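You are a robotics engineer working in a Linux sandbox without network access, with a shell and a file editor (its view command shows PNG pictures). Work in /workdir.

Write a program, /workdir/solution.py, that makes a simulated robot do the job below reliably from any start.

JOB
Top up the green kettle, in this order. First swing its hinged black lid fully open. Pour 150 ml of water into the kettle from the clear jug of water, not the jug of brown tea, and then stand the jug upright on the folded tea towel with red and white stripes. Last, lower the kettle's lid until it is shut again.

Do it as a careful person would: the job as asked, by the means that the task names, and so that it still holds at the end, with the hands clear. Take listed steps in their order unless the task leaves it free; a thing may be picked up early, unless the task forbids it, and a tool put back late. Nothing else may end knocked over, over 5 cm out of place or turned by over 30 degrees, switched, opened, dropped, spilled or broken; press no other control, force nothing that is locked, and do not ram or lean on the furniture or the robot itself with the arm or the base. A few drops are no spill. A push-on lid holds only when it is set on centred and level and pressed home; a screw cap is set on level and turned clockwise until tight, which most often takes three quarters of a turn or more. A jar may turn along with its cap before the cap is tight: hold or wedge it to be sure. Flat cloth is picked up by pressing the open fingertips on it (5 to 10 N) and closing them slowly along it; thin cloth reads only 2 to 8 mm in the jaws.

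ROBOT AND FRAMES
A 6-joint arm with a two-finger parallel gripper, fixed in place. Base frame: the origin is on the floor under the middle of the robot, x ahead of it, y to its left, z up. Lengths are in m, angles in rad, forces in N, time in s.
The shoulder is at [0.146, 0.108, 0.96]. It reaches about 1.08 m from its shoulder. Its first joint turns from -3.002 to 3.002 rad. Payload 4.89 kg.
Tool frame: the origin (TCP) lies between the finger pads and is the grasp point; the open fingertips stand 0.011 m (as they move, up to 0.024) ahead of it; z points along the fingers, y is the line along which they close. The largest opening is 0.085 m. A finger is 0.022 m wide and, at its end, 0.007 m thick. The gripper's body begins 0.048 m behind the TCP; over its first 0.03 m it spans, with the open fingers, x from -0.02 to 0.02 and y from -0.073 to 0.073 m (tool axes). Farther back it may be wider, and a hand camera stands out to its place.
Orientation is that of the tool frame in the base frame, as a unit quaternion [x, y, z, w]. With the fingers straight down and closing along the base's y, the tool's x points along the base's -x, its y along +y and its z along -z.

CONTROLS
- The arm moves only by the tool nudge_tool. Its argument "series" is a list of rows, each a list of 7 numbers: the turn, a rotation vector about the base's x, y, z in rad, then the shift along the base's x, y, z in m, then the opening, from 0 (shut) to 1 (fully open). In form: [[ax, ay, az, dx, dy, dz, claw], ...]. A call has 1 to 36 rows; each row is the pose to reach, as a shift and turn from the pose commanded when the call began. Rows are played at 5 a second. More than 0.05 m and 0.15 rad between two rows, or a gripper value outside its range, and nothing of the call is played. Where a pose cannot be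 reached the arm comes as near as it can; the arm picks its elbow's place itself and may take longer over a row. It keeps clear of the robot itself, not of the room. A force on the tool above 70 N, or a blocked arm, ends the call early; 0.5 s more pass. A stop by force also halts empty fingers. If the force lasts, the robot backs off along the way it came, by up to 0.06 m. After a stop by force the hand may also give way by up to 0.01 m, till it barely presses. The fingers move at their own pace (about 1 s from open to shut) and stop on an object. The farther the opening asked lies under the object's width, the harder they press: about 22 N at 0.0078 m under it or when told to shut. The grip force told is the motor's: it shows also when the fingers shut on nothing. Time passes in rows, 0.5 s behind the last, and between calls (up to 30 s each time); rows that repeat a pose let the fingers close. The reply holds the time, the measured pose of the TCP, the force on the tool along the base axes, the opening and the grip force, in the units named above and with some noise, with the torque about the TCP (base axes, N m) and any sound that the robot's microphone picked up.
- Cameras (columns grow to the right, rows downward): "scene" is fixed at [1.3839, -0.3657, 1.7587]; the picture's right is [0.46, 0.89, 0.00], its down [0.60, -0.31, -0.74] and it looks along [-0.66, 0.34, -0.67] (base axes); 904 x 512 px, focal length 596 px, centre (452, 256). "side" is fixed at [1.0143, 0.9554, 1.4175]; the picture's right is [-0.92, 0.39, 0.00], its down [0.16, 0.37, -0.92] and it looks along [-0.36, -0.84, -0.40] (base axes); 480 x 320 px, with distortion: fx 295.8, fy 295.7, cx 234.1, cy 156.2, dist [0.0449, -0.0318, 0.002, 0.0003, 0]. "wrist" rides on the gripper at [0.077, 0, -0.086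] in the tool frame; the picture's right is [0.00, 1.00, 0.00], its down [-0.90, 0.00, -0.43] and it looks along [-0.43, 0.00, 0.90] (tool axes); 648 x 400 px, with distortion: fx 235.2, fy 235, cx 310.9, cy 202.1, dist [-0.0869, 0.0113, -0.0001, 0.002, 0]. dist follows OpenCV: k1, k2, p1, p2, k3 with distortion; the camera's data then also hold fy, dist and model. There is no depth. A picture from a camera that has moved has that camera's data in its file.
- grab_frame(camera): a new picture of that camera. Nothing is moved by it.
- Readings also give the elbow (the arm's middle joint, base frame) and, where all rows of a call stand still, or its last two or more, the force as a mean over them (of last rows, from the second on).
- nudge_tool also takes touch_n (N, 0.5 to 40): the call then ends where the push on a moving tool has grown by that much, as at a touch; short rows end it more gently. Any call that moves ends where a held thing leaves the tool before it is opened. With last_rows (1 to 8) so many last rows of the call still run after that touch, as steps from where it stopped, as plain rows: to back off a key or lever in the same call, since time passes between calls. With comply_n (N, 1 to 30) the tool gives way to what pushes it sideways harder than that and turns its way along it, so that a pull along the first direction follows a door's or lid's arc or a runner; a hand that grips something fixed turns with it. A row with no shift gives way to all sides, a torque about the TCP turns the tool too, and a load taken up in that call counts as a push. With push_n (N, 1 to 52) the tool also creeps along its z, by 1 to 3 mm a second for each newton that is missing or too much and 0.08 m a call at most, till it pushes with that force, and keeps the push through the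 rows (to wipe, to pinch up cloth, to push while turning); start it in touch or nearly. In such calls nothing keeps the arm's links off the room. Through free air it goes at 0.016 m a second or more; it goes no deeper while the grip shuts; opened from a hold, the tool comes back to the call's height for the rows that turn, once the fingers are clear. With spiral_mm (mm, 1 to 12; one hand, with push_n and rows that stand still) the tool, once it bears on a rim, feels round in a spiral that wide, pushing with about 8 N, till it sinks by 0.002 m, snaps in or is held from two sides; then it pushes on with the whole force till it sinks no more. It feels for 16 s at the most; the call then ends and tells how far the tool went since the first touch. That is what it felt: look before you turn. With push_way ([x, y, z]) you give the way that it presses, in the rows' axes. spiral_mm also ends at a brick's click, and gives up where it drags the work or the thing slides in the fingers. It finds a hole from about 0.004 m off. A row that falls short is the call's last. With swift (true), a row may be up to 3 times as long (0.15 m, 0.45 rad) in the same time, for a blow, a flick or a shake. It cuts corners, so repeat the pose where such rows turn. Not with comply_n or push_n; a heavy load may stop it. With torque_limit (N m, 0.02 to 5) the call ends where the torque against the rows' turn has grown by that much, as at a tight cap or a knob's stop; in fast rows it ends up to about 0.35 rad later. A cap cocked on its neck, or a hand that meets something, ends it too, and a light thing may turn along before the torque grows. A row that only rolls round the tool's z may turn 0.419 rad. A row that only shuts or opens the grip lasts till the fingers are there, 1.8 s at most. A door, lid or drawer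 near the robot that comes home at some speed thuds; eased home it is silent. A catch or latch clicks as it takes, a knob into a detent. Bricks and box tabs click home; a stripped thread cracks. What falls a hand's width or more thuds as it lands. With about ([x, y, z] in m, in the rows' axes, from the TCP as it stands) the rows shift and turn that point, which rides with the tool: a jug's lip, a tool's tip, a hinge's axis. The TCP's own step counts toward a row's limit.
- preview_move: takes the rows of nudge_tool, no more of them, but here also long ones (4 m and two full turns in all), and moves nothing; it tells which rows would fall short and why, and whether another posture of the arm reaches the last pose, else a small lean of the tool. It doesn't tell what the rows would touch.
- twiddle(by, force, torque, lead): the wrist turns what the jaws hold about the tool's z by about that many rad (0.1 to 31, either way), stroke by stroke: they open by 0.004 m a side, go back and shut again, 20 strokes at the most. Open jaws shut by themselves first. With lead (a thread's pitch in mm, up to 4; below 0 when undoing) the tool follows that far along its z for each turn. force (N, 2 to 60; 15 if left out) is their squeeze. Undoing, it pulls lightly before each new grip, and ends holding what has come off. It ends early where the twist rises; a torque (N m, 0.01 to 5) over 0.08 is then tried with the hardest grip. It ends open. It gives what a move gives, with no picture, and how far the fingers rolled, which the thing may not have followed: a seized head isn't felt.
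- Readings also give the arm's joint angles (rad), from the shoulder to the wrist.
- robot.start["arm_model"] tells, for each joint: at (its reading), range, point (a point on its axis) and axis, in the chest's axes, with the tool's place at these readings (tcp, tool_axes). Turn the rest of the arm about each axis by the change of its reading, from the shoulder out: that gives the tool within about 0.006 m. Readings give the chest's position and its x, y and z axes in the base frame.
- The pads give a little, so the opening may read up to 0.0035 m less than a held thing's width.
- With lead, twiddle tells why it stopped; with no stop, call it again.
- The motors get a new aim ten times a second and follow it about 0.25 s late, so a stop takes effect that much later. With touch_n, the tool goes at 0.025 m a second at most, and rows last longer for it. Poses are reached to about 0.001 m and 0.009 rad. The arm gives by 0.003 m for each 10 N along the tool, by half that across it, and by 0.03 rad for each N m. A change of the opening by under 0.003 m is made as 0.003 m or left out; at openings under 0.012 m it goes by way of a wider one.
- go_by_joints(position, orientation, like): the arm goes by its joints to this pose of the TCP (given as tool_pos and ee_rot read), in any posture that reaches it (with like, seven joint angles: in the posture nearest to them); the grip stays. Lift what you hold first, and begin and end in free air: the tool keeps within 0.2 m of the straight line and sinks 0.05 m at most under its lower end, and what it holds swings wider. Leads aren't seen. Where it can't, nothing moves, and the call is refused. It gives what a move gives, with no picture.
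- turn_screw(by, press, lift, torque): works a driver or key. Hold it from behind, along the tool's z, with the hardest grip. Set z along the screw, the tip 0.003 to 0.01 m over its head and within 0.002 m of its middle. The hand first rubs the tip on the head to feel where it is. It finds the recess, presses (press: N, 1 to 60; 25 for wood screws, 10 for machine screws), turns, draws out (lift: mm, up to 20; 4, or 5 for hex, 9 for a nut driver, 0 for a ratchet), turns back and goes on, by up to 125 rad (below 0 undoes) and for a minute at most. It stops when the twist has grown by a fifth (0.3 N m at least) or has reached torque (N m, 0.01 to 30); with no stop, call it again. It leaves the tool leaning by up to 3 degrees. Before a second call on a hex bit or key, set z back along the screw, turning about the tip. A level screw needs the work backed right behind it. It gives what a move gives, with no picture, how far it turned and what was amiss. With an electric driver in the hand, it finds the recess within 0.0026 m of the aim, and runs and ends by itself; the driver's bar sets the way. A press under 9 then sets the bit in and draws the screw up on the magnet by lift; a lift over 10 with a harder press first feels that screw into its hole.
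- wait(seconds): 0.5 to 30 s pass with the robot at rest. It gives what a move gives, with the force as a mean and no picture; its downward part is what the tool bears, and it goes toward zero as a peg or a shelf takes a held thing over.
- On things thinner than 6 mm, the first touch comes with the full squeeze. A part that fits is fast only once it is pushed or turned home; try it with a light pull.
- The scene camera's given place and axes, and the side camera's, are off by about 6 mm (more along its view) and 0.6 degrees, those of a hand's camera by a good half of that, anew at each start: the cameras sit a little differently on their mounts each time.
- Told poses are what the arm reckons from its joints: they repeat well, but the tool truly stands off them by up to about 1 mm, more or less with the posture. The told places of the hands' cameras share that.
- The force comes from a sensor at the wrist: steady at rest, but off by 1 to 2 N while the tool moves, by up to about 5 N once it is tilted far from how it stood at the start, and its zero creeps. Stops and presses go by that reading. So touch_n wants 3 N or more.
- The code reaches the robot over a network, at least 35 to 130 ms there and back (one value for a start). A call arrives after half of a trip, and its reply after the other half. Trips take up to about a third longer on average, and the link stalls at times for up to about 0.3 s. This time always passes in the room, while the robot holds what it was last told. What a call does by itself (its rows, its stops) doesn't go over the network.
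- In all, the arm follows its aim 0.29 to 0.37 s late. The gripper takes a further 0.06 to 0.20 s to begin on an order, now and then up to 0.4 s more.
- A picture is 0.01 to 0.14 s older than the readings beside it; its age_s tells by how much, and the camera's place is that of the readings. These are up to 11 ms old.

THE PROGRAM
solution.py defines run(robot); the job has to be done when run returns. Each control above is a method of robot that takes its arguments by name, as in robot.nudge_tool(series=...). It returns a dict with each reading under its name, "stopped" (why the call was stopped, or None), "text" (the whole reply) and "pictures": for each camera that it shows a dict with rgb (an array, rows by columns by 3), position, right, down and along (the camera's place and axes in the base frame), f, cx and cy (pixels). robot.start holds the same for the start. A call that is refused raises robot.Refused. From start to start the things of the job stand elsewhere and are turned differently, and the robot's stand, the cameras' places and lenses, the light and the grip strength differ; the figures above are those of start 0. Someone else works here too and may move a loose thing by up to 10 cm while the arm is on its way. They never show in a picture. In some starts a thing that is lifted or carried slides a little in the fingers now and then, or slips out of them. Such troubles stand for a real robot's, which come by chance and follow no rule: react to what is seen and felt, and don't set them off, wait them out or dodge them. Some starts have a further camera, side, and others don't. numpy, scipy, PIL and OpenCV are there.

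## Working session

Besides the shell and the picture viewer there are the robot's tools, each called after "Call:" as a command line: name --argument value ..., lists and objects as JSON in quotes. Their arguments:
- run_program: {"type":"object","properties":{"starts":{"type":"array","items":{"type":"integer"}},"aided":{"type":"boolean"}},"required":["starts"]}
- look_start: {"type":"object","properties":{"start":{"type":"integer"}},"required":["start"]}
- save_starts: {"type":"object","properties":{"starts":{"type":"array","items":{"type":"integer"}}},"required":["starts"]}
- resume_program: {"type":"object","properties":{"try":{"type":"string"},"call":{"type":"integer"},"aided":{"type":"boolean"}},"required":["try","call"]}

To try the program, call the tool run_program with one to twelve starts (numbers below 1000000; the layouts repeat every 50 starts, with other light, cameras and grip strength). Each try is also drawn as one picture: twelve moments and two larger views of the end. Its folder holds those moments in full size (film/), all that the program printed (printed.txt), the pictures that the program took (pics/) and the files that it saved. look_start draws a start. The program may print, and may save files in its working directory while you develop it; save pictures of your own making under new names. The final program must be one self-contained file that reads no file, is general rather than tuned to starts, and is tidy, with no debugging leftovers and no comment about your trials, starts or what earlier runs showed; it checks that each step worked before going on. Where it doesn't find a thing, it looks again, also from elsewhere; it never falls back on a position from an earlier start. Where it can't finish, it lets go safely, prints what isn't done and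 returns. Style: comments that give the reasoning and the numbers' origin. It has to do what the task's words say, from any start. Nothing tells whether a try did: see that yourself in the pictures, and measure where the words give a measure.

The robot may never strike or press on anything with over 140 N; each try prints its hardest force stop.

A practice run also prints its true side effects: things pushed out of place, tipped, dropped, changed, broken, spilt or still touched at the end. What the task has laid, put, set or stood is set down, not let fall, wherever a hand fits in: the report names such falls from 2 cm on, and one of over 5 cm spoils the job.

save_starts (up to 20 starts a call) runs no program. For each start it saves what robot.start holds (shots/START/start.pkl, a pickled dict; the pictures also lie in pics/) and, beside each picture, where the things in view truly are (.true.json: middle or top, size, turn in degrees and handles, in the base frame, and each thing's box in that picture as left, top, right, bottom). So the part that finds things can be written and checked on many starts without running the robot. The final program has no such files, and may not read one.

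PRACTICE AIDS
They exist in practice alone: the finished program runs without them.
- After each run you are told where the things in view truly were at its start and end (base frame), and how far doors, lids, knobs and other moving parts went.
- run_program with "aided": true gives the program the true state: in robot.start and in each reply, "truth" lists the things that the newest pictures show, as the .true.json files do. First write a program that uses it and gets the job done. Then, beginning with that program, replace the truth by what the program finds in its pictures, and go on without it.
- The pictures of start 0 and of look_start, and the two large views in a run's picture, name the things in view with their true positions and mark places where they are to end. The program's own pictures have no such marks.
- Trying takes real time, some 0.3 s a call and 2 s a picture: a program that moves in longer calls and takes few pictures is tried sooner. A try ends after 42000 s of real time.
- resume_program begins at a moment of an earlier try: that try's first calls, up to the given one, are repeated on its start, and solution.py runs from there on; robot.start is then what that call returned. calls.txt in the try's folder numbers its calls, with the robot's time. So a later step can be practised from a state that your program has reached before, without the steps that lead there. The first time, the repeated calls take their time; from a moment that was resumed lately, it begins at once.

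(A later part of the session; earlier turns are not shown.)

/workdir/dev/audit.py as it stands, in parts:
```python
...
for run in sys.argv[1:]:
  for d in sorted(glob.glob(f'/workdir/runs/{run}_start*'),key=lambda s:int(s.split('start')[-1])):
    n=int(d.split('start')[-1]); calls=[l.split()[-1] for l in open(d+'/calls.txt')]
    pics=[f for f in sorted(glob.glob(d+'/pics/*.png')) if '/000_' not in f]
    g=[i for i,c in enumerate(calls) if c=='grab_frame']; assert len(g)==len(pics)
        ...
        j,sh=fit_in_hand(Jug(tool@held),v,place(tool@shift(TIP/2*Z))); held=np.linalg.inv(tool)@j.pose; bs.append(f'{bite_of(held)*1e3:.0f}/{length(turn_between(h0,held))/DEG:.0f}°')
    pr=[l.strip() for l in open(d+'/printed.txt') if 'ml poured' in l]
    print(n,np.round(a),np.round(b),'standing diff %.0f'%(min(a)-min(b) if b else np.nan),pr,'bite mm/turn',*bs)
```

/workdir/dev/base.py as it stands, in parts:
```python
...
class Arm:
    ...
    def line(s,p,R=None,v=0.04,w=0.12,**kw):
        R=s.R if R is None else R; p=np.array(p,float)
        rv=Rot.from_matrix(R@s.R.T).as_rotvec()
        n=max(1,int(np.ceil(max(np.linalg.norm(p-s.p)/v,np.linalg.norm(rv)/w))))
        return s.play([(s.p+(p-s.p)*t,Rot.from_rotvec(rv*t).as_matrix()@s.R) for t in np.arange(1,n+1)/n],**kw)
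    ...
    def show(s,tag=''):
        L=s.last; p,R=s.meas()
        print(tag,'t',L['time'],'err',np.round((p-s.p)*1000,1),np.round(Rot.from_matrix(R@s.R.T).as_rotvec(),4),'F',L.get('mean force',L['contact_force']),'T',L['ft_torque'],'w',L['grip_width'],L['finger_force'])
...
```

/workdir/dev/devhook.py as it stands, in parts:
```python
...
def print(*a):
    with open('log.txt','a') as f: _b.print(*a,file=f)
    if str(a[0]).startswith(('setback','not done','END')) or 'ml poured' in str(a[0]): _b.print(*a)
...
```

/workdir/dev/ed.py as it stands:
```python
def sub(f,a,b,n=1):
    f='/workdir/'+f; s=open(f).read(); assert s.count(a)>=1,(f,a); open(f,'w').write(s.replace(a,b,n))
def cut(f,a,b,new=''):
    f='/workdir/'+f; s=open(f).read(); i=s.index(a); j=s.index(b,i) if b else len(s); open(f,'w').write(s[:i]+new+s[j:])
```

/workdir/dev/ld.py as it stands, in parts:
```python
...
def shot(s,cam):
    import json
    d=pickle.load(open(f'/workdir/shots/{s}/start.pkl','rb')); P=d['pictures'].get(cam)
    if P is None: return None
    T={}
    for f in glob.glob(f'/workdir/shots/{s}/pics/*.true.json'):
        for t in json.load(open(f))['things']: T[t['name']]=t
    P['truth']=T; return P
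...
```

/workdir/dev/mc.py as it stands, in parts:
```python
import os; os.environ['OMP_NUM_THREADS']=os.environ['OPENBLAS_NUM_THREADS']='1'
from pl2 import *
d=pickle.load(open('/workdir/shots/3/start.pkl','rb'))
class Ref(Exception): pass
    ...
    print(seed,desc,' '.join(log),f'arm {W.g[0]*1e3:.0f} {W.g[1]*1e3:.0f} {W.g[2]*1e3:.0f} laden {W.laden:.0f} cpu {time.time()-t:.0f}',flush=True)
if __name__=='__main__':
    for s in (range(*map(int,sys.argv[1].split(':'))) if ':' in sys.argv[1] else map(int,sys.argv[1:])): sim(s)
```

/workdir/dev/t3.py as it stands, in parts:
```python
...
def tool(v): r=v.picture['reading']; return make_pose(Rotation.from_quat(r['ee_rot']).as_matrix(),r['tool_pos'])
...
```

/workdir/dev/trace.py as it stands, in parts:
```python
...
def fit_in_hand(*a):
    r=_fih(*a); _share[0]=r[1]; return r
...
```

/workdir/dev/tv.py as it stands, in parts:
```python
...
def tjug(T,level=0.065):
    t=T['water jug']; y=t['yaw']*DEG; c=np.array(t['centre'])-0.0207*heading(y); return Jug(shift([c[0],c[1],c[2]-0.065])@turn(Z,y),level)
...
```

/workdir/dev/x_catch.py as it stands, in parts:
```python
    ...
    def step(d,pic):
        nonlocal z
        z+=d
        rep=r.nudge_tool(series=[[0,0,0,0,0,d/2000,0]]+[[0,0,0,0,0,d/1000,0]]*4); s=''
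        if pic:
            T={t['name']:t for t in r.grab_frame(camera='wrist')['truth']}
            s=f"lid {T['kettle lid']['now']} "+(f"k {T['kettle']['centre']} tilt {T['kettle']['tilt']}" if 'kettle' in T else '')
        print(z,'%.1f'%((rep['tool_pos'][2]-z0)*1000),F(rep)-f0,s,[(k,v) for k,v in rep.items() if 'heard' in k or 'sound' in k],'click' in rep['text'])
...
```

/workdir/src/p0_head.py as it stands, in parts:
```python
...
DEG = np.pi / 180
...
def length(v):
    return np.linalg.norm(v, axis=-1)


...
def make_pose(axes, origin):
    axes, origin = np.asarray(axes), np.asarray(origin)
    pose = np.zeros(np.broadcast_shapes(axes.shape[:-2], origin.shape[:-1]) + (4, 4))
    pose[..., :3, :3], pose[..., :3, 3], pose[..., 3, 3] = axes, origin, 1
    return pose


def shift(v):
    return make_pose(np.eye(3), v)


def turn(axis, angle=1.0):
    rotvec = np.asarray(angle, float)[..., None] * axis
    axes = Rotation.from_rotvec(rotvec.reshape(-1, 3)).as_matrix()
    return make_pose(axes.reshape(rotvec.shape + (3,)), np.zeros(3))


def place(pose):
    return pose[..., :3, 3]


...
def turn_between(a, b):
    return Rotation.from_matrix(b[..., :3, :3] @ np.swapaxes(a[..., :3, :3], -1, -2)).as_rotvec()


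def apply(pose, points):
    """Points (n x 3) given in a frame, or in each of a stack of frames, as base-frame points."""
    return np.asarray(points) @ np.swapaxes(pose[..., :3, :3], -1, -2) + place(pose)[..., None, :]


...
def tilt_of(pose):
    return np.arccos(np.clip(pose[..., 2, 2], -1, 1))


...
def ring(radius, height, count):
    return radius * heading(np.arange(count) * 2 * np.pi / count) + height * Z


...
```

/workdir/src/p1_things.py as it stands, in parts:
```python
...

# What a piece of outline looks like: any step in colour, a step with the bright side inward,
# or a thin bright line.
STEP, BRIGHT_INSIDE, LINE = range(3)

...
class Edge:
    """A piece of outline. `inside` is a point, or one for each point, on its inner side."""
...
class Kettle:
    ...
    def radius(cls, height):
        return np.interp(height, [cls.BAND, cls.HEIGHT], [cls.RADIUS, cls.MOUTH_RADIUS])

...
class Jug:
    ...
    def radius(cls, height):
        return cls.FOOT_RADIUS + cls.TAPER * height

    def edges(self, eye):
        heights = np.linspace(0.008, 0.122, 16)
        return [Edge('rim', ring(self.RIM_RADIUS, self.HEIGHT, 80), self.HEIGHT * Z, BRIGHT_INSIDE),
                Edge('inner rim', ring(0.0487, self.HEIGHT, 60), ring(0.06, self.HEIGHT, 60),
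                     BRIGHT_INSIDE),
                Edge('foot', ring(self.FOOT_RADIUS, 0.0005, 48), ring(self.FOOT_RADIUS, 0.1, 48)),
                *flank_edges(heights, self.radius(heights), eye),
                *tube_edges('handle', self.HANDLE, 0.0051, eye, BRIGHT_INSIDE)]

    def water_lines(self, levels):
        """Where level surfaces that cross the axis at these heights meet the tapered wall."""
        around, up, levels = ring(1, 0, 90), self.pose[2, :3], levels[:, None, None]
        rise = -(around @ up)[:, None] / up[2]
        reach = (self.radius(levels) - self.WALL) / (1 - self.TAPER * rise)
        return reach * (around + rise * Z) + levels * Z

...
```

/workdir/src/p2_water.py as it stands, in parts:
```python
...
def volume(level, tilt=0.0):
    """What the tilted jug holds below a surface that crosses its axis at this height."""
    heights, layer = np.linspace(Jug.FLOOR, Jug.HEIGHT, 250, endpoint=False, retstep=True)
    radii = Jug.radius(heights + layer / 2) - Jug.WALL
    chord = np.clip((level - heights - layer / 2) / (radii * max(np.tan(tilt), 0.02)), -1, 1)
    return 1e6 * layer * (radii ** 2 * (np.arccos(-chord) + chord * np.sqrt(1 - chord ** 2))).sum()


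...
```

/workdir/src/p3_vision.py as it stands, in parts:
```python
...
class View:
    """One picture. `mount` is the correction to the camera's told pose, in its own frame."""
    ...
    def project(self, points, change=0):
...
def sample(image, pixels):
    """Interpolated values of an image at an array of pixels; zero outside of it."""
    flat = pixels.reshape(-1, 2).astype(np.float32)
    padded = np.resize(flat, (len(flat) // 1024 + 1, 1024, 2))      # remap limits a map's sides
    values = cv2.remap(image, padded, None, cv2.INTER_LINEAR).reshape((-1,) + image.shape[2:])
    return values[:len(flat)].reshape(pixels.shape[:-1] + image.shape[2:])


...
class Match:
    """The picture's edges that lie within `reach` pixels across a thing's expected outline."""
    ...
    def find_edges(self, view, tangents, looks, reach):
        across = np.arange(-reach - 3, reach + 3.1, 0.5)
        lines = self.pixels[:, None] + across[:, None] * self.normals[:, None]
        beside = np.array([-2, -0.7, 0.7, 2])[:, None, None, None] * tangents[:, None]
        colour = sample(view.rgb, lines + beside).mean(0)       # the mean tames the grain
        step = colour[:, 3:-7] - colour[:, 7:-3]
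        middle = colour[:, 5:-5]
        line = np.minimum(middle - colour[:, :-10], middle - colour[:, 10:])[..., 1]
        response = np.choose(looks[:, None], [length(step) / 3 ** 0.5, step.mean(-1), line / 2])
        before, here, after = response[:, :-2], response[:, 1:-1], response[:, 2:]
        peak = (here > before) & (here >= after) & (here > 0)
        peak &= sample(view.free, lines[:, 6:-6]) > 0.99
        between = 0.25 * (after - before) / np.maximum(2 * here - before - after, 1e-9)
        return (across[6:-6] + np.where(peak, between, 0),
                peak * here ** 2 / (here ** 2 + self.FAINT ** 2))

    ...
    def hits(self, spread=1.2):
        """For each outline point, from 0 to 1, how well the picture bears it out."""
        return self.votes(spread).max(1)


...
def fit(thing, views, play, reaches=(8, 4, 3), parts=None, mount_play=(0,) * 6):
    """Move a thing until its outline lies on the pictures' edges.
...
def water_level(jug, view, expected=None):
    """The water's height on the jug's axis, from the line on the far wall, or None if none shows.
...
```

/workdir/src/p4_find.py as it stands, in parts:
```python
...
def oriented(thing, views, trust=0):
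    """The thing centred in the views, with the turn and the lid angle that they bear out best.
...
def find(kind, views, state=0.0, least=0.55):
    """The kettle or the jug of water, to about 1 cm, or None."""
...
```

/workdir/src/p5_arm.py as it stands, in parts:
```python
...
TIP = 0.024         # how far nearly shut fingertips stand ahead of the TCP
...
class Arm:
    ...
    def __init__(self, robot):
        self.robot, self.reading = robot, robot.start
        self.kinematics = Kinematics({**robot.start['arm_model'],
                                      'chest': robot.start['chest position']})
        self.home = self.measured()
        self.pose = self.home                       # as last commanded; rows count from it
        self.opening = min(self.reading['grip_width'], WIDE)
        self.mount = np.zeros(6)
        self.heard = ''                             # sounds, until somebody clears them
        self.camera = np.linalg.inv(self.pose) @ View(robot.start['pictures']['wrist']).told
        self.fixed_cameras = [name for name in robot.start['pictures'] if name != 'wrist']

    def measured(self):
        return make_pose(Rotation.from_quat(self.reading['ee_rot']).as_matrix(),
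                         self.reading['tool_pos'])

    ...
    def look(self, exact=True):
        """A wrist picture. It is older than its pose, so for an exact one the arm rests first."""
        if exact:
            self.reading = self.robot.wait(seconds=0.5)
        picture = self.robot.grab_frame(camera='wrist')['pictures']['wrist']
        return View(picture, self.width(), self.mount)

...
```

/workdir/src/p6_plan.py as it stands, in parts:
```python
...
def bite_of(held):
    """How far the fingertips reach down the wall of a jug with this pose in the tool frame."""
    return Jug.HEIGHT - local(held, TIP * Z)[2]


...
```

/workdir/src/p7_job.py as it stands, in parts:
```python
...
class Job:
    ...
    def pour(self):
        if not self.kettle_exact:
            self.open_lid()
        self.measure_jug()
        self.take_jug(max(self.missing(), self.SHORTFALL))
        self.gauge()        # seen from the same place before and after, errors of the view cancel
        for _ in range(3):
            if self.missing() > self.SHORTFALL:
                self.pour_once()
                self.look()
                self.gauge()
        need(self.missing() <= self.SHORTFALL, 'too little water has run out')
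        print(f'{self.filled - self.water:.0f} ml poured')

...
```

```bash
cd /workdir/dev && cat > audit2.py <<'E'
import os; os.environ['OMP_NUM_THREADS']=os.environ['OPENBLAS_NUM_THREADS']='1'
from tv import *
cv2.setNumThreads(1)
s0=pickle.load(open('/workdir/shots/3/start.pkl','rb'))
CAM=np.linalg.inv(make_pose(Rotation.from_quat(s0['ee_rot']).as_matrix(),s0['tool_pos']))@View(s0['pictures']['wrist']).told
def V(f,o,m=np.zeros(6)):
    p=json.load(open(f[:-3]+'json')); p['rgb']=cv2.imread(f)[...,::-1]; return View(p,o,m)
def truth(n):
    T={}
    for c in ('side','wrist','scene'):
        try: T.update(shot(n%50,c)['truth'])
        except Exception: pass
    return T
def aims(f,z):
    p=json.load(open(f[:-3]+'json')); c=make_pose(np.column_stack([p[k] for k in ('right','down','along')]),p['position'])@turn(X,9*DEG)
    t=(z+.09-c[2,3])/c[2,2]; return (place(c)+t*c[:3,2]-.09*Z) if .195<t<.255 else None
def audit(d,show=None):
    n=int(d.split('start')[-1]); calls=[l.split()[-1] for l in open(d+'/calls.txt')]
    pics=[f for f in sorted(glob.glob(d+'/pics/*.png')) if '/000_' not in f]
    g=[i for i,c in enumerate(calls) if c=='grab_frame']
    if len(g)!=len(pics): return print(n,'pics?',len(g),len(pics))
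    W=[(f,calls[i-1]!='wait') for f,i in zip(pics,g) if 'wrist' in f]
    ih=[i for i,(f,h) in enumerate(W) if h]; J=tjug(truth(n))
    if not ih: return print(n,'never held')
    wide=[i for i in range(ih[0]-2) if (a:=aims(W[i][0],.87)) is not None and length(a-place(J.pose))<.12][-2:]
    pre=[V(W[i][0],.085) for i in wide]+[V(W[i][0],.036) for i in (ih[0]-2,ih[0]-1)]
    mv=length(aims(W[wide[-1]][0],.87)-place(J.pose))>.03
    if mv: J=find(Jug,pre[:2])
    j0=fit(J,pre,[.005,.005,.0005,0,0,.05,0] if mv else [.001,.001,.0005,0,0,.02,0],(12,8,4,3),mount_play=np.repeat([.005,.006],3)); m=pre[0].mount
    pi=[i for i in range(ih[-1]+1,len(W)) if aims(W[i][0],.887) is not None][:2]; post=[V(W[i][0],.085,m) for i in pi]; b=[]
    if post:
        j1=fit(oriented(Jug(shift(aims(W[pi[0]][0],.887))),post),post,[.01,.01,.003,.01,.01,.05,0],(8,4,3)); b=[volume(l) for v in post if (l:=water_level(j1,v))]
    a=[volume(l) for v in pre[:-2] if (l:=water_level(j0,v))]
    held=None; bs=[]
    for i in ih:
        if i-1 not in ih and held is not None: bs.append('| regrip'); break
        v=V(W[i][0],.005,m); tool=v.told@np.linalg.inv(CAM)
        if held is None: held=h0=np.linalg.inv(tool)@j0.pose
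        j,sh=fit_in_hand(Jug(tool@held),v,place(tool@shift(TIP/2*Z))); hh=np.linalg.inv(tool)@j.pose
        if sh>.55: held=hh
        l=tilt_of(j.pose)<10*DEG and water_level(j,v)
        bs.append(f'{os.path.basename(W[i][0])[:3]}:{sh*100:.0f}%{bite_of(hh)*1e3:.0f}/{length(turn_between(h0,hh))/DEG:.0f}°'+(f'{volume(l,tilt_of(j.pose)):.0f}' if l else '')+('!!' if sh<.66 else ''))
        if show is not None: show.append((n,W[i][0],sh,j,v))
    pr=[l.split()[0] for l in open(d+'/printed.txt') if 'ml poured' in l]
    print(n,'MOVED' if mv else '',np.round(a),np.round(b),'diff %.0f'%(min(a)-min(b) if b and a else np.nan),*pr,*bs,flush=True)
if __name__=='__main__':
  for run in sys.argv[1:]:
    for d in sorted(glob.glob(f'/workdir/runs/{run}'+('' if '_' in run else '_start*')),key=lambda s:int(s.split('start')[-1])):
        try: audit(d)
        except Exception as e: print(d,'ERR',repr(e))
E
(python audit2.py 028 029 > /tmp/a0.txt 2>&1 &); time python audit2.py 032 035 039 > /tmp/a1.txt 2>&1; sleep 3; cat /tmp/a0.txt /tmp/a1.txt
```

```text
/workdir/runs/028_start20 ERR NameError("name 'json' is not defined")
/workdir/runs/028_start21 ERR NameError("name 'json' is not defined")
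/workdir/runs/028_start22 ERR NameError("name 'json' is not defined")
/workdir/runs/028_start23 ERR NameError("name 'json' is not defined")
/workdir/runs/028_start24 ERR NameError("name 'json' is not defined")
/workdir/runs/028_start25 ERR NameError("name 'json' is not defined")
/workdir/runs/028_start26 ERR NameError("name 'json' is not defined")
/workdir/runs/028_start27 ERR NameError("name 'json' is not defined")
/workdir/runs/028_start28 ERR NameError("name 'json' is not defined")
/workdir/runs/028_start29 ERR NameError("name 'json' is not defined")
/workdir/runs/029_start130 ERR NameError("name 'json' is not defined")
/workdir/runs/029_start231 ERR NameError("name 'json' is not defined")
/workdir/runs/029_start1332 ERR NameError("name 'json' is not defined")
/workdir/runs/029_start4433 ERR NameError("name 'json' is not defined")
/workdir/runs/029_start15534 ERR NameError("name 'json' is not defined")
/workdir/runs/029_start26635 ERR NameError("name 'json' is not defined")
/workdir/runs/029_start137736 ERR NameError("name 'json' is not defined")
/workdir/runs/029_start248837 ERR NameError("name 'json' is not defined")
/workdir/runs/029_start559938 ERR NameError("name 'json' is not defined")
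/workdir/runs/029_start770039 ERR NameError("name 'json' is not defined")
/workdir/runs/032_start20 ERR NameError("name 'json' is not defined")
/workdir/runs/032_start124 ERR NameError("name 'json' is not defined")
/workdir/runs/032_start133 ERR NameError("name 'json' is not defined")
/workdir/runs/032_start171 ERR NameError("name 'json' is not defined")
/workdir/runs/032_start184 ERR NameError("name 'json' is not defined")
/workdir/runs/032_start227 ERR NameError("name 'json' is not defined")
/workdir/runs/032_start235 ERR NameError("name 'json' is not defined")
/workdir/runs/032_start278 ERR NameError("name 'json' is not defined")
/workdir/runs/035_start40 ERR NameError("name 'json' is not defined")
/workdir/runs/035_start41 ERR NameError("name 'json' is not defined")
/workdir/runs/035_start42 ERR NameError("name 'json' is not defined")
/workdir/runs/035_start43 ERR NameError("name 'json' is not defined")
/workdir/runs/035_start44 ERR NameError("name 'json' is not defined")
/workdir/runs/035_start45 ERR NameError("name 'json' is not defined")
/workdir/runs/035_start46 ERR NameError("name 'json' is not defined")
/workdir/runs/035_start47 ERR NameError("name 'json' is not defined")
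/workdir/runs/035_start48 ERR NameError("name 'json' is not defined")
/workdir/runs/035_start49 ERR NameError("name 'json' is not defined")
/workdir/runs/039_start40 ERR NameError("name 'json' is not defined")
/workdir/runs/039_start90 ERR NameError("name 'json' is not defined")
/workdir/runs/039_start7140 ERR NameError("name 'json' is not defined")
real	0m0.676s
user	0m0.401s
sys	0m0.100s
```

```bash
cd /workdir/dev && sed -i 's/^from tv import \*/from tv import *\nimport json/' audit2.py; (python audit2.py 028 029 > /tmp/a0.txt 2>&1 &); time python audit2.py 032 035 039 > /tmp/a1.txt 2>&1; sleep 3; cat /tmp/a0.txt /tmp/a1.txt | tee /tmp/a_old.txt
```

```text
20  [434. 428.] [279. 275.] diff 153 153 084:91%47/0°428 087:94%47/1°423 091:93%47/0° 095:93%47/1°274 098:88%47/1°269
21  [350. 348.] [195. 195.] diff 153 155 064:85%53/0°345 068:77%53/0°343 072:73%53/0° 076:77%53/0°190 079:80%53/0°186
22  [415. 418.] [260. 267.] diff 155 152 083:77%49/0°411 087:73%49/1°410 089:81%48/0° 093:68%49/1°263 096:84%49/1°259
23  [404. 403.] [258. 254.] diff 149 150 065:83%51/0°400 069:81%49/1°396 073:83%49/1° 077:82%49/1°251 080:87%44/2°251
24  [368. 371.] [221. 226.] diff 147 146 086:87%52/0°367 090:82%50/1°366 092:77%49/1° 096:83%49/1°221 099:79%49/1°217
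25  [373. 367.] [222. 220.] diff 147 147 064:86%52/0°364 069:82%52/0°358 071:77%52/0° 075:78%52/0°216 078:71%52/1°212
26  [362. 359.] [212. 216.] diff 147 146 064:82%53/0°356 069:85%53/1°353 071:78%53/1° 075:85%53/1°211 078:77%53/1°206
27  [430. 424.] [284. 272.] diff 151 143 063:92%46/0°424 067:92%46/0°424 070:91%47/0° 074:92%46/0°281 078:67%46/0°62
28  [428. 427.] [272. 273.] diff 154 143 086:78%48/0°418 090:85%48/1°416 092:82%48/1° 098:85%48/1°275 100:73%48/1°267
29  [383. 381.] [225. 229.] diff 155 144 064:78%52/0°374 068:84%52/0°372 072:82%52/0° 076:84%52/0°230 079:82%52/0°222
130  [377. 376.] [226. 222.] diff 154 147 065:95%52/0°367 069:85%52/1°366 072:86%52/1°365 074:93%52/0° 078:86%52/1°218 081:76%51/1°207
231  [368. 363.] [212. 217.] diff 151 151 065:78%52/0°362 069:78%52/0°361 072:77%52/0° 076:78%52/0°209 078:85%51/1°205
1332  [336. 337.] [184. 186.] diff 152 152 065:82%52/0°333 069:80%52/0°329 072:72%52/0° 076:83%51/0°181 078:77%51/0°179
4433  [453. 453.] [302. 304.] diff 150 148 065:82%44/0°444 069:77%44/1°443 072:82%44/1° 076:76%44/1°297 079:82%43/1°293
15534  [435. 436.] [290. 293.] diff 146 143 086:88%46/0°428 090:86%46/1°429 092:81%46/1° 096:85%46/1°285 099:81%46/1°281
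26635  [413. 410.] [258. 258.] diff 152 152 084:86%50/0°405 088:74%50/1°406 090:80%48/0° 094:75%48/1°253 097:74%47/1°247
137736  [455. 455.] [305. 304.] diff 151 147 064:88%43/0°448 068:84%43/1°446 070:79%43/1°448 073:80%44/1° 079:85%42/2°300 082:87%35/2°297
248837  [391. 394.] [242. 250.] diff 149 144 083:82%52/0°388 087:71%52/1°386 089:83%52/1° 093:71%52/0°244 096:81%52/1°241
559938  [412. 409.] [258. 254.] diff 155 151 064:87%50/0°404 068:92%50/0°398 070:91%50/0° 074:92%50/0°254 077:76%48/1°243
770039  [369. 369.] [223. 217.] diff 152 144 065:82%52/0°363 069:84%51/1°366 072:81%51/1° 076:81%51/1°219 079:78%50/1°222
20  [433. 430.] [278. 274.] diff 156 154 119:92%47/0°428 123:92%47/0°425 127:92%47/0°425 131:91%47/0° 135:93%47/0°273 136:93%47/0°274 140:89%47/0°269
124  [345. 341.] [185. 187.] diff 155 153 098:85%52/0°337 101:85%53/0°335 105:74%53/0°336 108:84%52/0° 112:78%53/0°185 113:74%53/0°186 117:82%53/0°181
133  [409. 400.] [253. 263.] diff 148 148 103:68%52/0°398 106:64%52/1°397!! 110:61%52/1°397!! 113:83%52/0° 117:49%51/2°251!! 118:57%50/2°254!! 122:78%50/2°248
171  [425. 424.] [278. 278.] diff 147 143 103:94%47/0°419 107:88%47/0°419 111:96%47/1°418 113:88%47/0° 117:96%47/0°277 118:96%47/1°277 122:79%47/1°276
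184  [390. 385.] [238. 235.] diff 150 145 126:86%52/0°381 130:85%52/1°380 134:85%52/1°382 138:87%51/1° 142:83%52/1°327 143:83%52/1°327 147:76%51/1°230
227  [448. 449.] [307. 301.] diff 147 144 094:91%44/0°445 098:63%41/2°445!! 102:78%34/6°437 105:79%35/6° 109:81%34/8°289 110:79%33/8°286 115:77%35/12°298
235  [424. 423.] [277. 273.] diff 150 152 164:88%48/0°420 166:80%48/1°421 170:74%49/1°419 172:76%48/1° 176:74%49/1°268 177:70%49/1°270 181:76%48/1°269
278  [387. 385.] [231. 231.] diff 154 151 094:74%52/0°381 097:80%52/1°584 102:75%52/0°383 104:70%52/0° 108:74%49/0°231 109:78%49/0°231 113:75%48/1°226
40  [402. 401.] [] diff nan 091:87%51/0°394 095:79%52/3°397 099:56%49/11°!!
41  [421. 421.] [270. 264.] diff 157 149 170:86%48/0°413 172:86%46/1°413 176:75%46/1°416 178:82%45/1° 182:75%45/0°265 183:78%45/0°265 187:69%46/1°260
42  [341. 337.] [190. 182.] diff 155 144 098:79%53/0°331 102:90%53/1°330 106:93%52/1°330 109:87%52/0° 113:90%52/0°187 114:90%52/0°186 118:90%52/1°555
43  [391. 393.] [241. 246.] diff 150 146 098:84%50/0°384 102:80%50/0°381 106:82%50/0°380 109:81%50/0° 113:78%50/0°237 114:80%50/0°239 118:75%50/0°234
44  [469. 463.] [320. 318.] diff 146 145 086:90%43/0°458 090:88%43/1°458 094:83%43/0°458 097:79%43/0° 101:83%42/0°313 102:84%42/0°313 106:84%43/0°312
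45  [385. 387.] [234. 239.] diff 151 143 085:92%53/0°381 089:91%53/0°380 093:89%53/1°382 095:84%53/0° 099:86%53/0°237 100:86%53/0°236 104:87%53/0°226
46  [380. 381.] [231. 241.] diff 149 146 125:82%52/0°374 127:89%52/1°371 131:81%52/1°371 133:86%52/1° 140:80%52/1°228 141:80%52/1°228 145:80%52/1°220
47  [403. 401.] [243. 248.] diff 158 155 102:88%51/0°397 106:91%51/0°397 110:80%51/0°400 113:81%51/0° 117:80%51/0°241 118:79%51/0°242 122:88%51/0°238
48  [459. 463.] [327. 329.] diff 132 144 099:89%42/0°453 103:80%37/1°453 107:61%39/2°445!! 110:85%37/1° 114:68%34/3°311 115:65%35/3°308!! 119:82%28/3°317
49  [374. 370.] [229. 227.] diff 143 143 092:92%51/0°369 096:92%48/1°366 100:81%48/1°367 103:88%48/1° 107:78%48/1°226 108:80%48/1°226 112:85%48/1°221
40  [402. 402.] [243. 253.] diff 159 150 091:88%51/0°395 095:81%51/0°389 099:61%53/1°389!! 102:84%50/0° 106:60%53/1°241!! 107:60%53/1°240!! 111:54%53/1°238!! 112:54%53/1°239!! 116:50%53/1°237!! 118:44%53/1°237!! 120:55%51/0°253!! | regrip
90  [390. 385.] [222. 227.] diff 163 155 092:77%49/1°372 096:73%52/0°381 100:67%52/0°382 102:84%51/0° 108:68%52/0°224 109:67%52/0°224 113:69%52/0°223 114:67%52/0°223 118:82%52/0°46
7140  [344. 338.] [174. 178.] diff 164 155 092:84%50/0°332 096:85%51/0°333 099:67%49/8°332 103:71%49/7°335 104:72%49/8°333 108:86%48/9°335 112:87%45/13° 116:85%44/14°170 117:86%44/14°170 121:79%44/14°166
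real	0m37.226s
user	0m34.689s
sys	0m1.582s
```

```bash
cd /workdir/dev && cat > show2.py <<'E'
from audit2 import *
def zoom(j,v,k=2,line=True):
    im=cv2.resize(np.clip(v.rgb[...,::-1]*215,0,255).astype(np.uint8),None,fx=k,fy=k,interpolation=cv2.INTER_CUBIC); m=Match(j,v,3,('rim','flank','foot','handle','inner rim'))
    for p,h in zip(m.pixels,m.hits()): cv2.circle(im,tuple(int(x) for x in ((p+.5)*k-.5)*16),22,(0,int(200*h),int(255*(1-h))),-1,cv2.LINE_AA,4)
    if line and tilt_of(j.pose)<10*DEG and (l:=water_level(j,v)):
        for p in v.project(apply(j.pose,j.water_lines(np.array([l]))[0,::3])): cv2.circle(im,tuple(int(x) for x in ((p+.5)*k-.5)*16),16,(255,0,0),-1,cv2.LINE_AA,4)
    for p in v.project(apply(j.pose,ring(Jug.radius(Jug.FLOOR)-Jug.WALL,Jug.FLOOR,24))): cv2.circle(im,tuple(int(x) for x in ((p+.5)*k-.5)*16),16,(255,0,255),-1,cv2.LINE_AA,4)
    c=(m.pixels.min(0)+m.pixels.max(0))/2*k; return cv2.getRectSubPix(im,(600,600),tuple(map(float,c)))
if __name__=='__main__':
    ims=[]
    for a in sys.argv[1:]:
        r,ns=a.split(':'); sh=[]; audit('/workdir/runs/'+r,sh)
        ims+=[zoom(j,v) for n,f,s,j,v in sh if str(int(os.path.basename(f)[:3])) in ns.split(',')]
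    while len(ims)%3: ims.append(0*ims[0])
    cv2.imwrite('/workdir/v/a.png',np.vstack([np.hstack(ims[i:i+3]) for i in range(0,len(ims),3)]))
E
python show2.py 035_start48:99,103,107,110,114,119
```

```text
48  [459. 463.] [327. 329.] diff 132 144 099:89%42/0°453 103:80%37/1°453 107:61%39/2°445!! 110:85%37/1° 114:68%34/3°311 115:65%35/3°308!! 119:82%28/3°317
```

View /workdir/v/a.png

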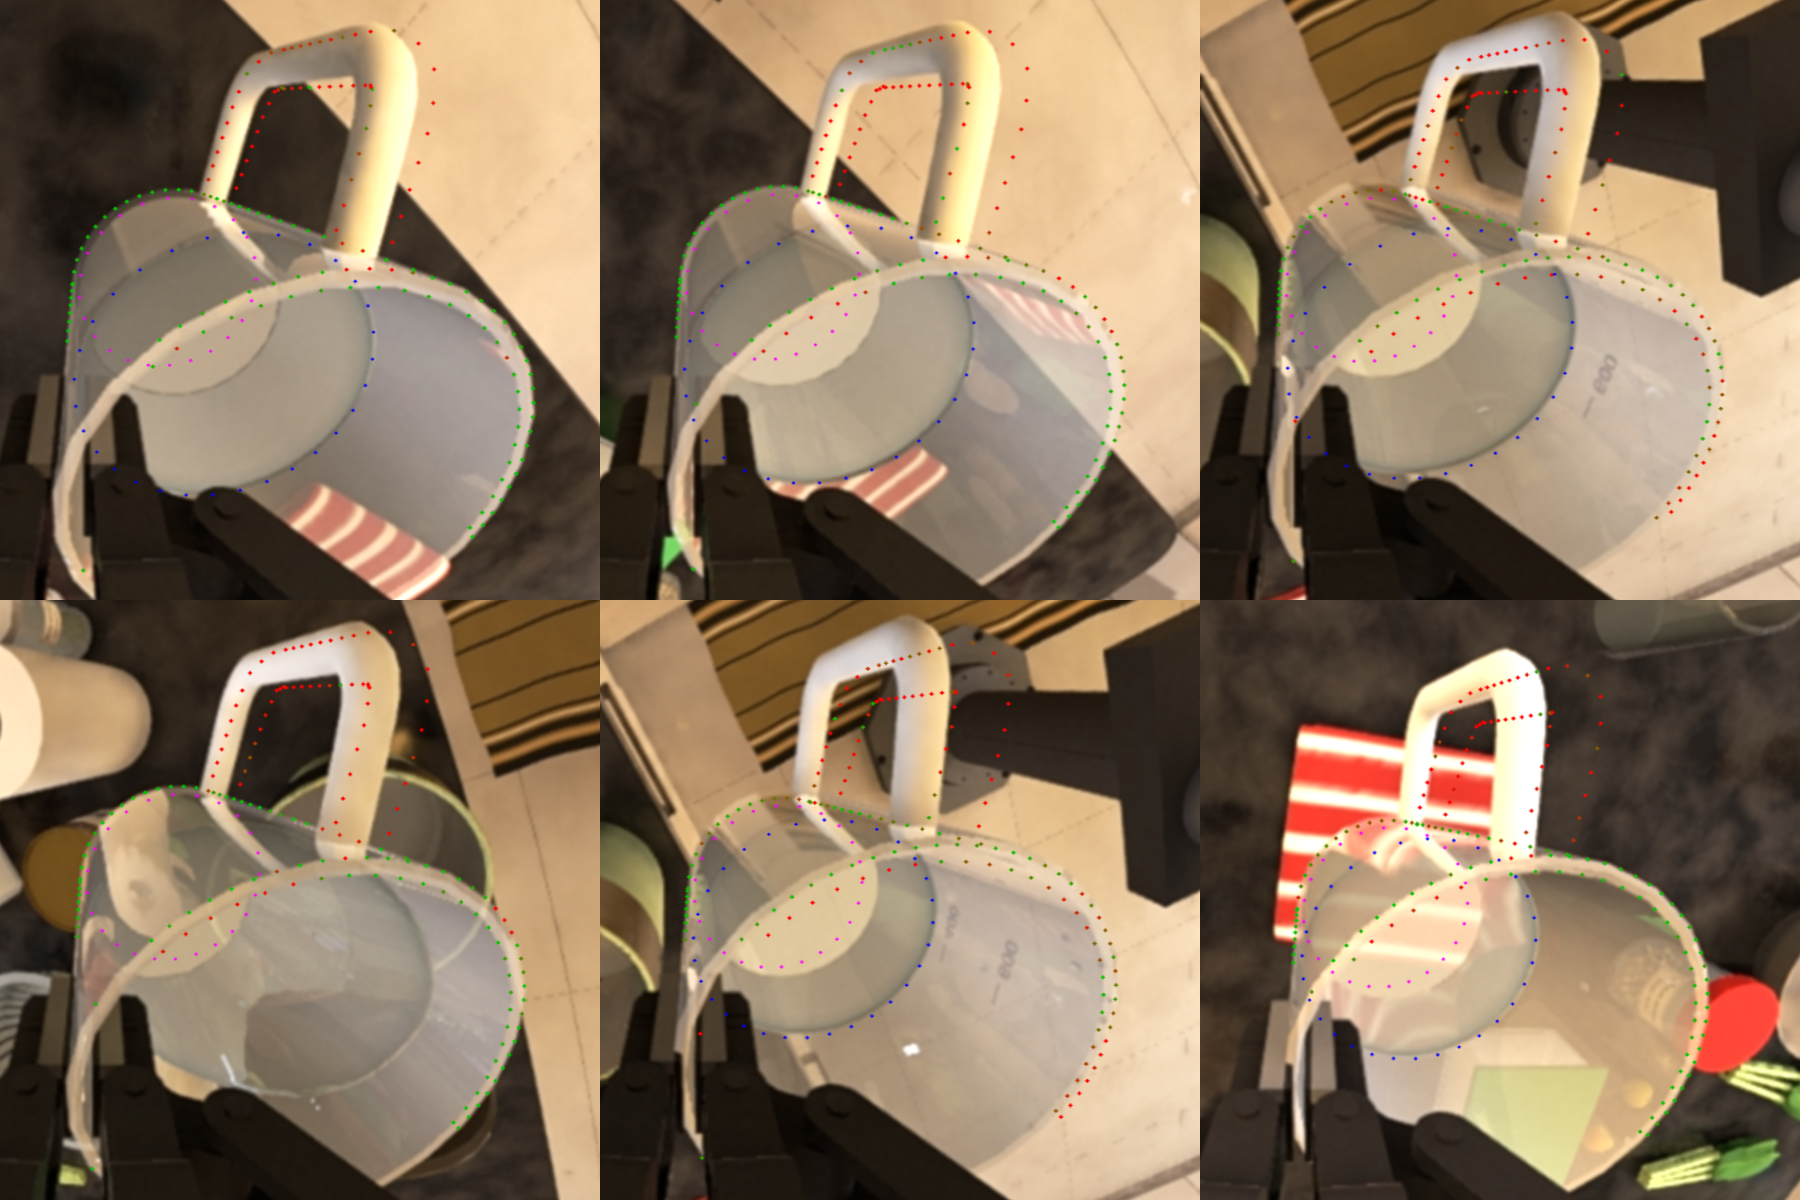

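```bash
cd /workdir/dev && cat > e10.py <<'E'
from ed import *
sub('src/p1_things.py','''# What a piece of outline looks like: any step in colour, a step with the bright side inward,
# or a thin bright line.
STEP, BRIGHT_INSIDE, LINE = range(3)''','''# What a piece of outline looks like: any step in colour, a step with the bright side inward, the
# same unless something as bright as the floor is behind it, or a thin bright line.
STEP, BRIGHT_INSIDE, PALE_INSIDE, LINE = range(4)''')
sub('src/p1_things.py',"self.HEIGHT * Z, BRIGHT_INSIDE),\n                Edge('inner","self.HEIGHT * Z, PALE_INSIDE),\n                Edge('inner")
sub('src/p3_vision.py','''        response = np.choose(looks[:, None], [length(step) / 3 ** 0.5, step.mean(-1), line / 2])
''','''        either, inward = length(step) / 3 ** 0.5, step.mean(-1)
        behind = np.min([sample(view.rgb, self.pixels + out * self.normals) for out in (8, 16)], 0)
        pale = np.where(behind.mean(1, keepdims=True) > float(__import__('os').environ.get('TH',.7)), either, inward)
        response = np.choose(looks[:, None], [either, inward, pale, line / 2])
''')
E
python e10.py; cat > score2.py <<'E'
import sys,re,numpy as np
for f in sys.argv[1:]:
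    E=[];S=[];B=[]
    for l in open(f):
        m=re.search(r'diff (\d+)',l); P=re.findall(r'\d+:(\d+)%(\d+)/(\d+)°(\d*)',l)
        if not m: continue
        S+=[int(p[0]) for p in P]; b=[int(p[1]) for p in P]; B+=[max(0,y-x) for x,y in zip(b,b[1:])]
        k=[i for i,p in enumerate(P) if not p[3]]
        if k and P[k[0]+1][3]: E.append(int(P[0][3])-int(P[k[0]+1][3])-int(m[1]))
    print(f,'amount err mean %.1f sd %.1f max %d'%(np.mean(E),np.std(E),max(map(abs,E))),'share mean %.1f min'%np.mean(S),sorted(S)[:8],'bite rises',sum(B),max(B))
E
python score2.py /tmp/a_old.txt
for th in .7 .55 .0; do export TH=$th; (python audit2.py 028 029 > /tmp/a0.txt 2>&1 &); python audit2.py 032 035 039 > /tmp/a1.txt 2>&1; sleep 2; cat /tmp/a0.txt /tmp/a1.txt > /tmp/a_$th.txt; python score2.py /tmp/a_$th.txt; done; grep -E '^(133|227|40|48|90|7140) ' /tmp/a_.7.txt /tmp/a_.55.txt /tmp/a_.0.txt
```

```text
/tmp/a_old.txt amount err mean -5.3 sd 15.3 max 96 share mean 80.6 min [44, 49, 50, 54, 54, 55, 57, 60] bite rises 26 3
/tmp/a_.7.txt amount err mean -5.9 sd 15.0 max 96 share mean 83.5 min [67, 70, 70, 70, 71, 71, 72, 72] bite rises 21 3
/tmp/a_.55.txt amount err mean -6.0 sd 15.0 max 96 share mean 83.8 min [70, 70, 71, 72, 72, 72, 72, 72] bite rises 21 3
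/tmp/a_.0.txt amount err mean -5.8 sd 15.2 max 96 share mean 84.2 min [68, 70, 71, 72, 72, 72, 73, 73] bite rises 16 1
/tmp/a_.7.txt:133  [409. 400.] [253. 263.] diff 148 148 103:82%52/0°398 106:80%52/0°397 110:73%52/1°397 113:84%52/1° 117:70%50/1°251 118:67%50/1°251 122:78%50/2°248
/tmp/a_.7.txt:227  [448. 449.] [307. 301.] diff 147 144 094:94%44/0°445 098:73%41/2°446 102:79%35/6°437 105:78%35/6° 109:83%38/8°301 110:83%38/8°301 115:82%37/11°298
/tmp/a_.7.txt:40  [402. 401.] [] diff nan 091:89%51/0°394 095:84%52/3°396 099:81%47/11°
/tmp/a_.7.txt:48  [459. 463.] [327. 329.] diff 132 144 099:91%42/0°453 103:87%37/1°453 107:73%38/1°452 110:88%37/1° 114:72%33/1°321 115:70%33/1°321 119:84%28/3°317
/tmp/a_.7.txt:40  [402. 402.] [243. 253.] diff 159 150 091:90%51/0°395 095:85%51/0°389 099:80%51/0°397 102:87%50/0° 106:79%51/0°252 107:78%51/0°250 111:74%51/0°248 112:75%51/0°249 116:79%51/1°253 118:74%52/1°256 120:71%52/1°263 | regrip
/tmp/a_.7.txt:90  [390. 385.] [222. 227.] diff 163 155 092:82%51/1°379 096:76%52/0°381 100:73%52/0°382 102:85%51/0° 108:74%52/0°224 109:73%52/0°224 113:79%52/0°223 114:78%52/0°223 118:83%52/0°46
/tmp/a_.7.txt:7140  [344. 338.] [174. 178.] diff 163 155 092:86%50/0°332 096:87%51/0°333 099:77%49/8°332 103:86%49/7°335 104:86%49/8°333 108:86%48/9°335 112:86%45/13° 116:86%44/14°170 117:87%44/14°170 121:87%44/14°166
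/tmp/a_.55.txt:133  [409. 400.] [253. 263.] diff 148 148 103:82%52/0°398 106:80%52/0°397 110:72%52/1°397 113:83%52/1° 117:71%50/1°250 118:73%49/2°246 122:77%49/2°247
/tmp/a_.55.txt:227  [448. 449.] [307. 301.] diff 147 144 094:94%44/0°444 098:73%41/2°446 102:80%35/6°437 105:79%35/6° 109:87%38/8°301 110:83%38/8°301 115:77%37/10°292
/tmp/a_.55.txt:40  [402. 401.] [] diff nan 091:89%51/0°394 095:82%52/3°396 099:82%47/11°
/tmp/a_.55.txt:48  [459. 463.] [327. 329.] diff 132 144 099:91%42/0°453 103:83%37/1°453 107:73%38/1°452 110:88%37/1° 114:72%33/1°321 115:70%33/1°321 119:84%28/3°318
/tmp/a_.55.txt:40  [402. 402.] [243. 253.] diff 159 150 091:90%51/0°395 095:85%51/0°389 099:80%51/0°397 102:85%50/0° 106:79%51/0°252 107:79%51/0°250 111:74%51/0°248 112:75%51/0°249 116:74%51/0°247 118:73%51/0°248 120:72%51/0°254 | regrip
/tmp/a_.55.txt:90  [390. 385.] [222. 228.] diff 163 155 092:85%52/0°381 096:81%52/0°381 100:78%52/0°383 102:85%51/0° 108:79%51/0°225 109:78%52/0°224 113:80%52/0°223 114:78%52/0°223 118:83%52/0°46
/tmp/a_.55.txt:7140  [344. 338.] [174. 178.] diff 163 155 092:86%50/0°332 096:87%51/0°333 099:80%49/8°332 103:86%49/7°335 104:86%49/8°333 108:87%48/9°335 112:89%45/13° 116:89%44/14°170 117:87%44/14°170 121:87%44/14°166
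/tmp/a_.0.txt:133  [409. 400.] [253. 263.] diff 148 148 103:82%52/0°398 106:80%52/0°397 110:73%52/1°397 113:83%52/1° 117:71%50/1°251 118:68%50/1°251 122:78%50/2°248
/tmp/a_.0.txt:227  [448. 449.] [307. 301.] diff 147 144 094:94%44/0°445 098:74%41/2°446 102:82%35/6°437 105:86%35/6° 109:82%34/8°289 110:80%33/8°287 115:80%30/12°285
/tmp/a_.0.txt:40  [402. 401.] [] diff nan 091:89%51/0°394 095:84%52/3°396 099:84%47/11°
/tmp/a_.0.txt:48  [459. 463.] [327. 329.] diff 132 144 099:91%42/0°453 103:84%37/1°453 107:73%37/1°452 110:88%37/1° 114:72%33/1°321 115:70%33/1°321 119:85%28/3°317
/tmp/a_.0.txt:40  [402. 402.] [243. 253.] diff 159 150 091:90%51/0°395 095:85%51/0°389 099:84%51/0°397 102:86%50/0° 106:83%51/0°252 107:82%51/0°250 111:78%51/0°248 112:77%51/0°249 116:75%51/0°247 118:75%51/0°248 120:73%51/0°254 | regrip
/tmp/a_.0.txt:90  [390. 385.] [222. 228.] diff 163 155 092:81%51/1°378 096:81%52/0°381 100:79%52/0°383 102:86%51/0° 108:80%51/0°225 109:80%52/0°224 113:80%52/0°223 114:79%52/0°223 118:83%52/0°46
/tmp/a_.0.txt:7140  [344. 338.] [174. 178.] diff 163 155 092:86%50/0°332 096:89%51/0°333 099:82%49/8°331 103:83%49/8°334 104:87%49/7°334 108:87%48/9°335 112:88%45/13° 116:89%44/14°170 117:86%44/14°170 121:87%44/14°166
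```

```bash
cd /workdir/dev && TH=0 python show2.py 032_start227:102,109,115 && cp ../v/a.png ../v/b.png; TH=.55 python show2.py 032_start227:102,109,115; python -c "
import cv2,numpy as np; cv2.imwrite('../v/a.png',np.vstack([cv2.imread('../v/b.png'),cv2.imread('../v/a.png')]))"
```

```text
227  [448. 449.] [307. 301.] diff 147 144 094:94%44/0°445 098:74%41/2°446 102:82%35/6°437 105:86%35/6° 109:82%34/8°289 110:80%33/8°287 115:80%30/12°285
227  [448. 449.] [307. 301.] diff 147 144 094:94%44/0°444 098:73%41/2°446 102:80%35/6°437 105:79%35/6° 109:87%38/8°301 110:83%38/8°301 115:77%37/10°292
```

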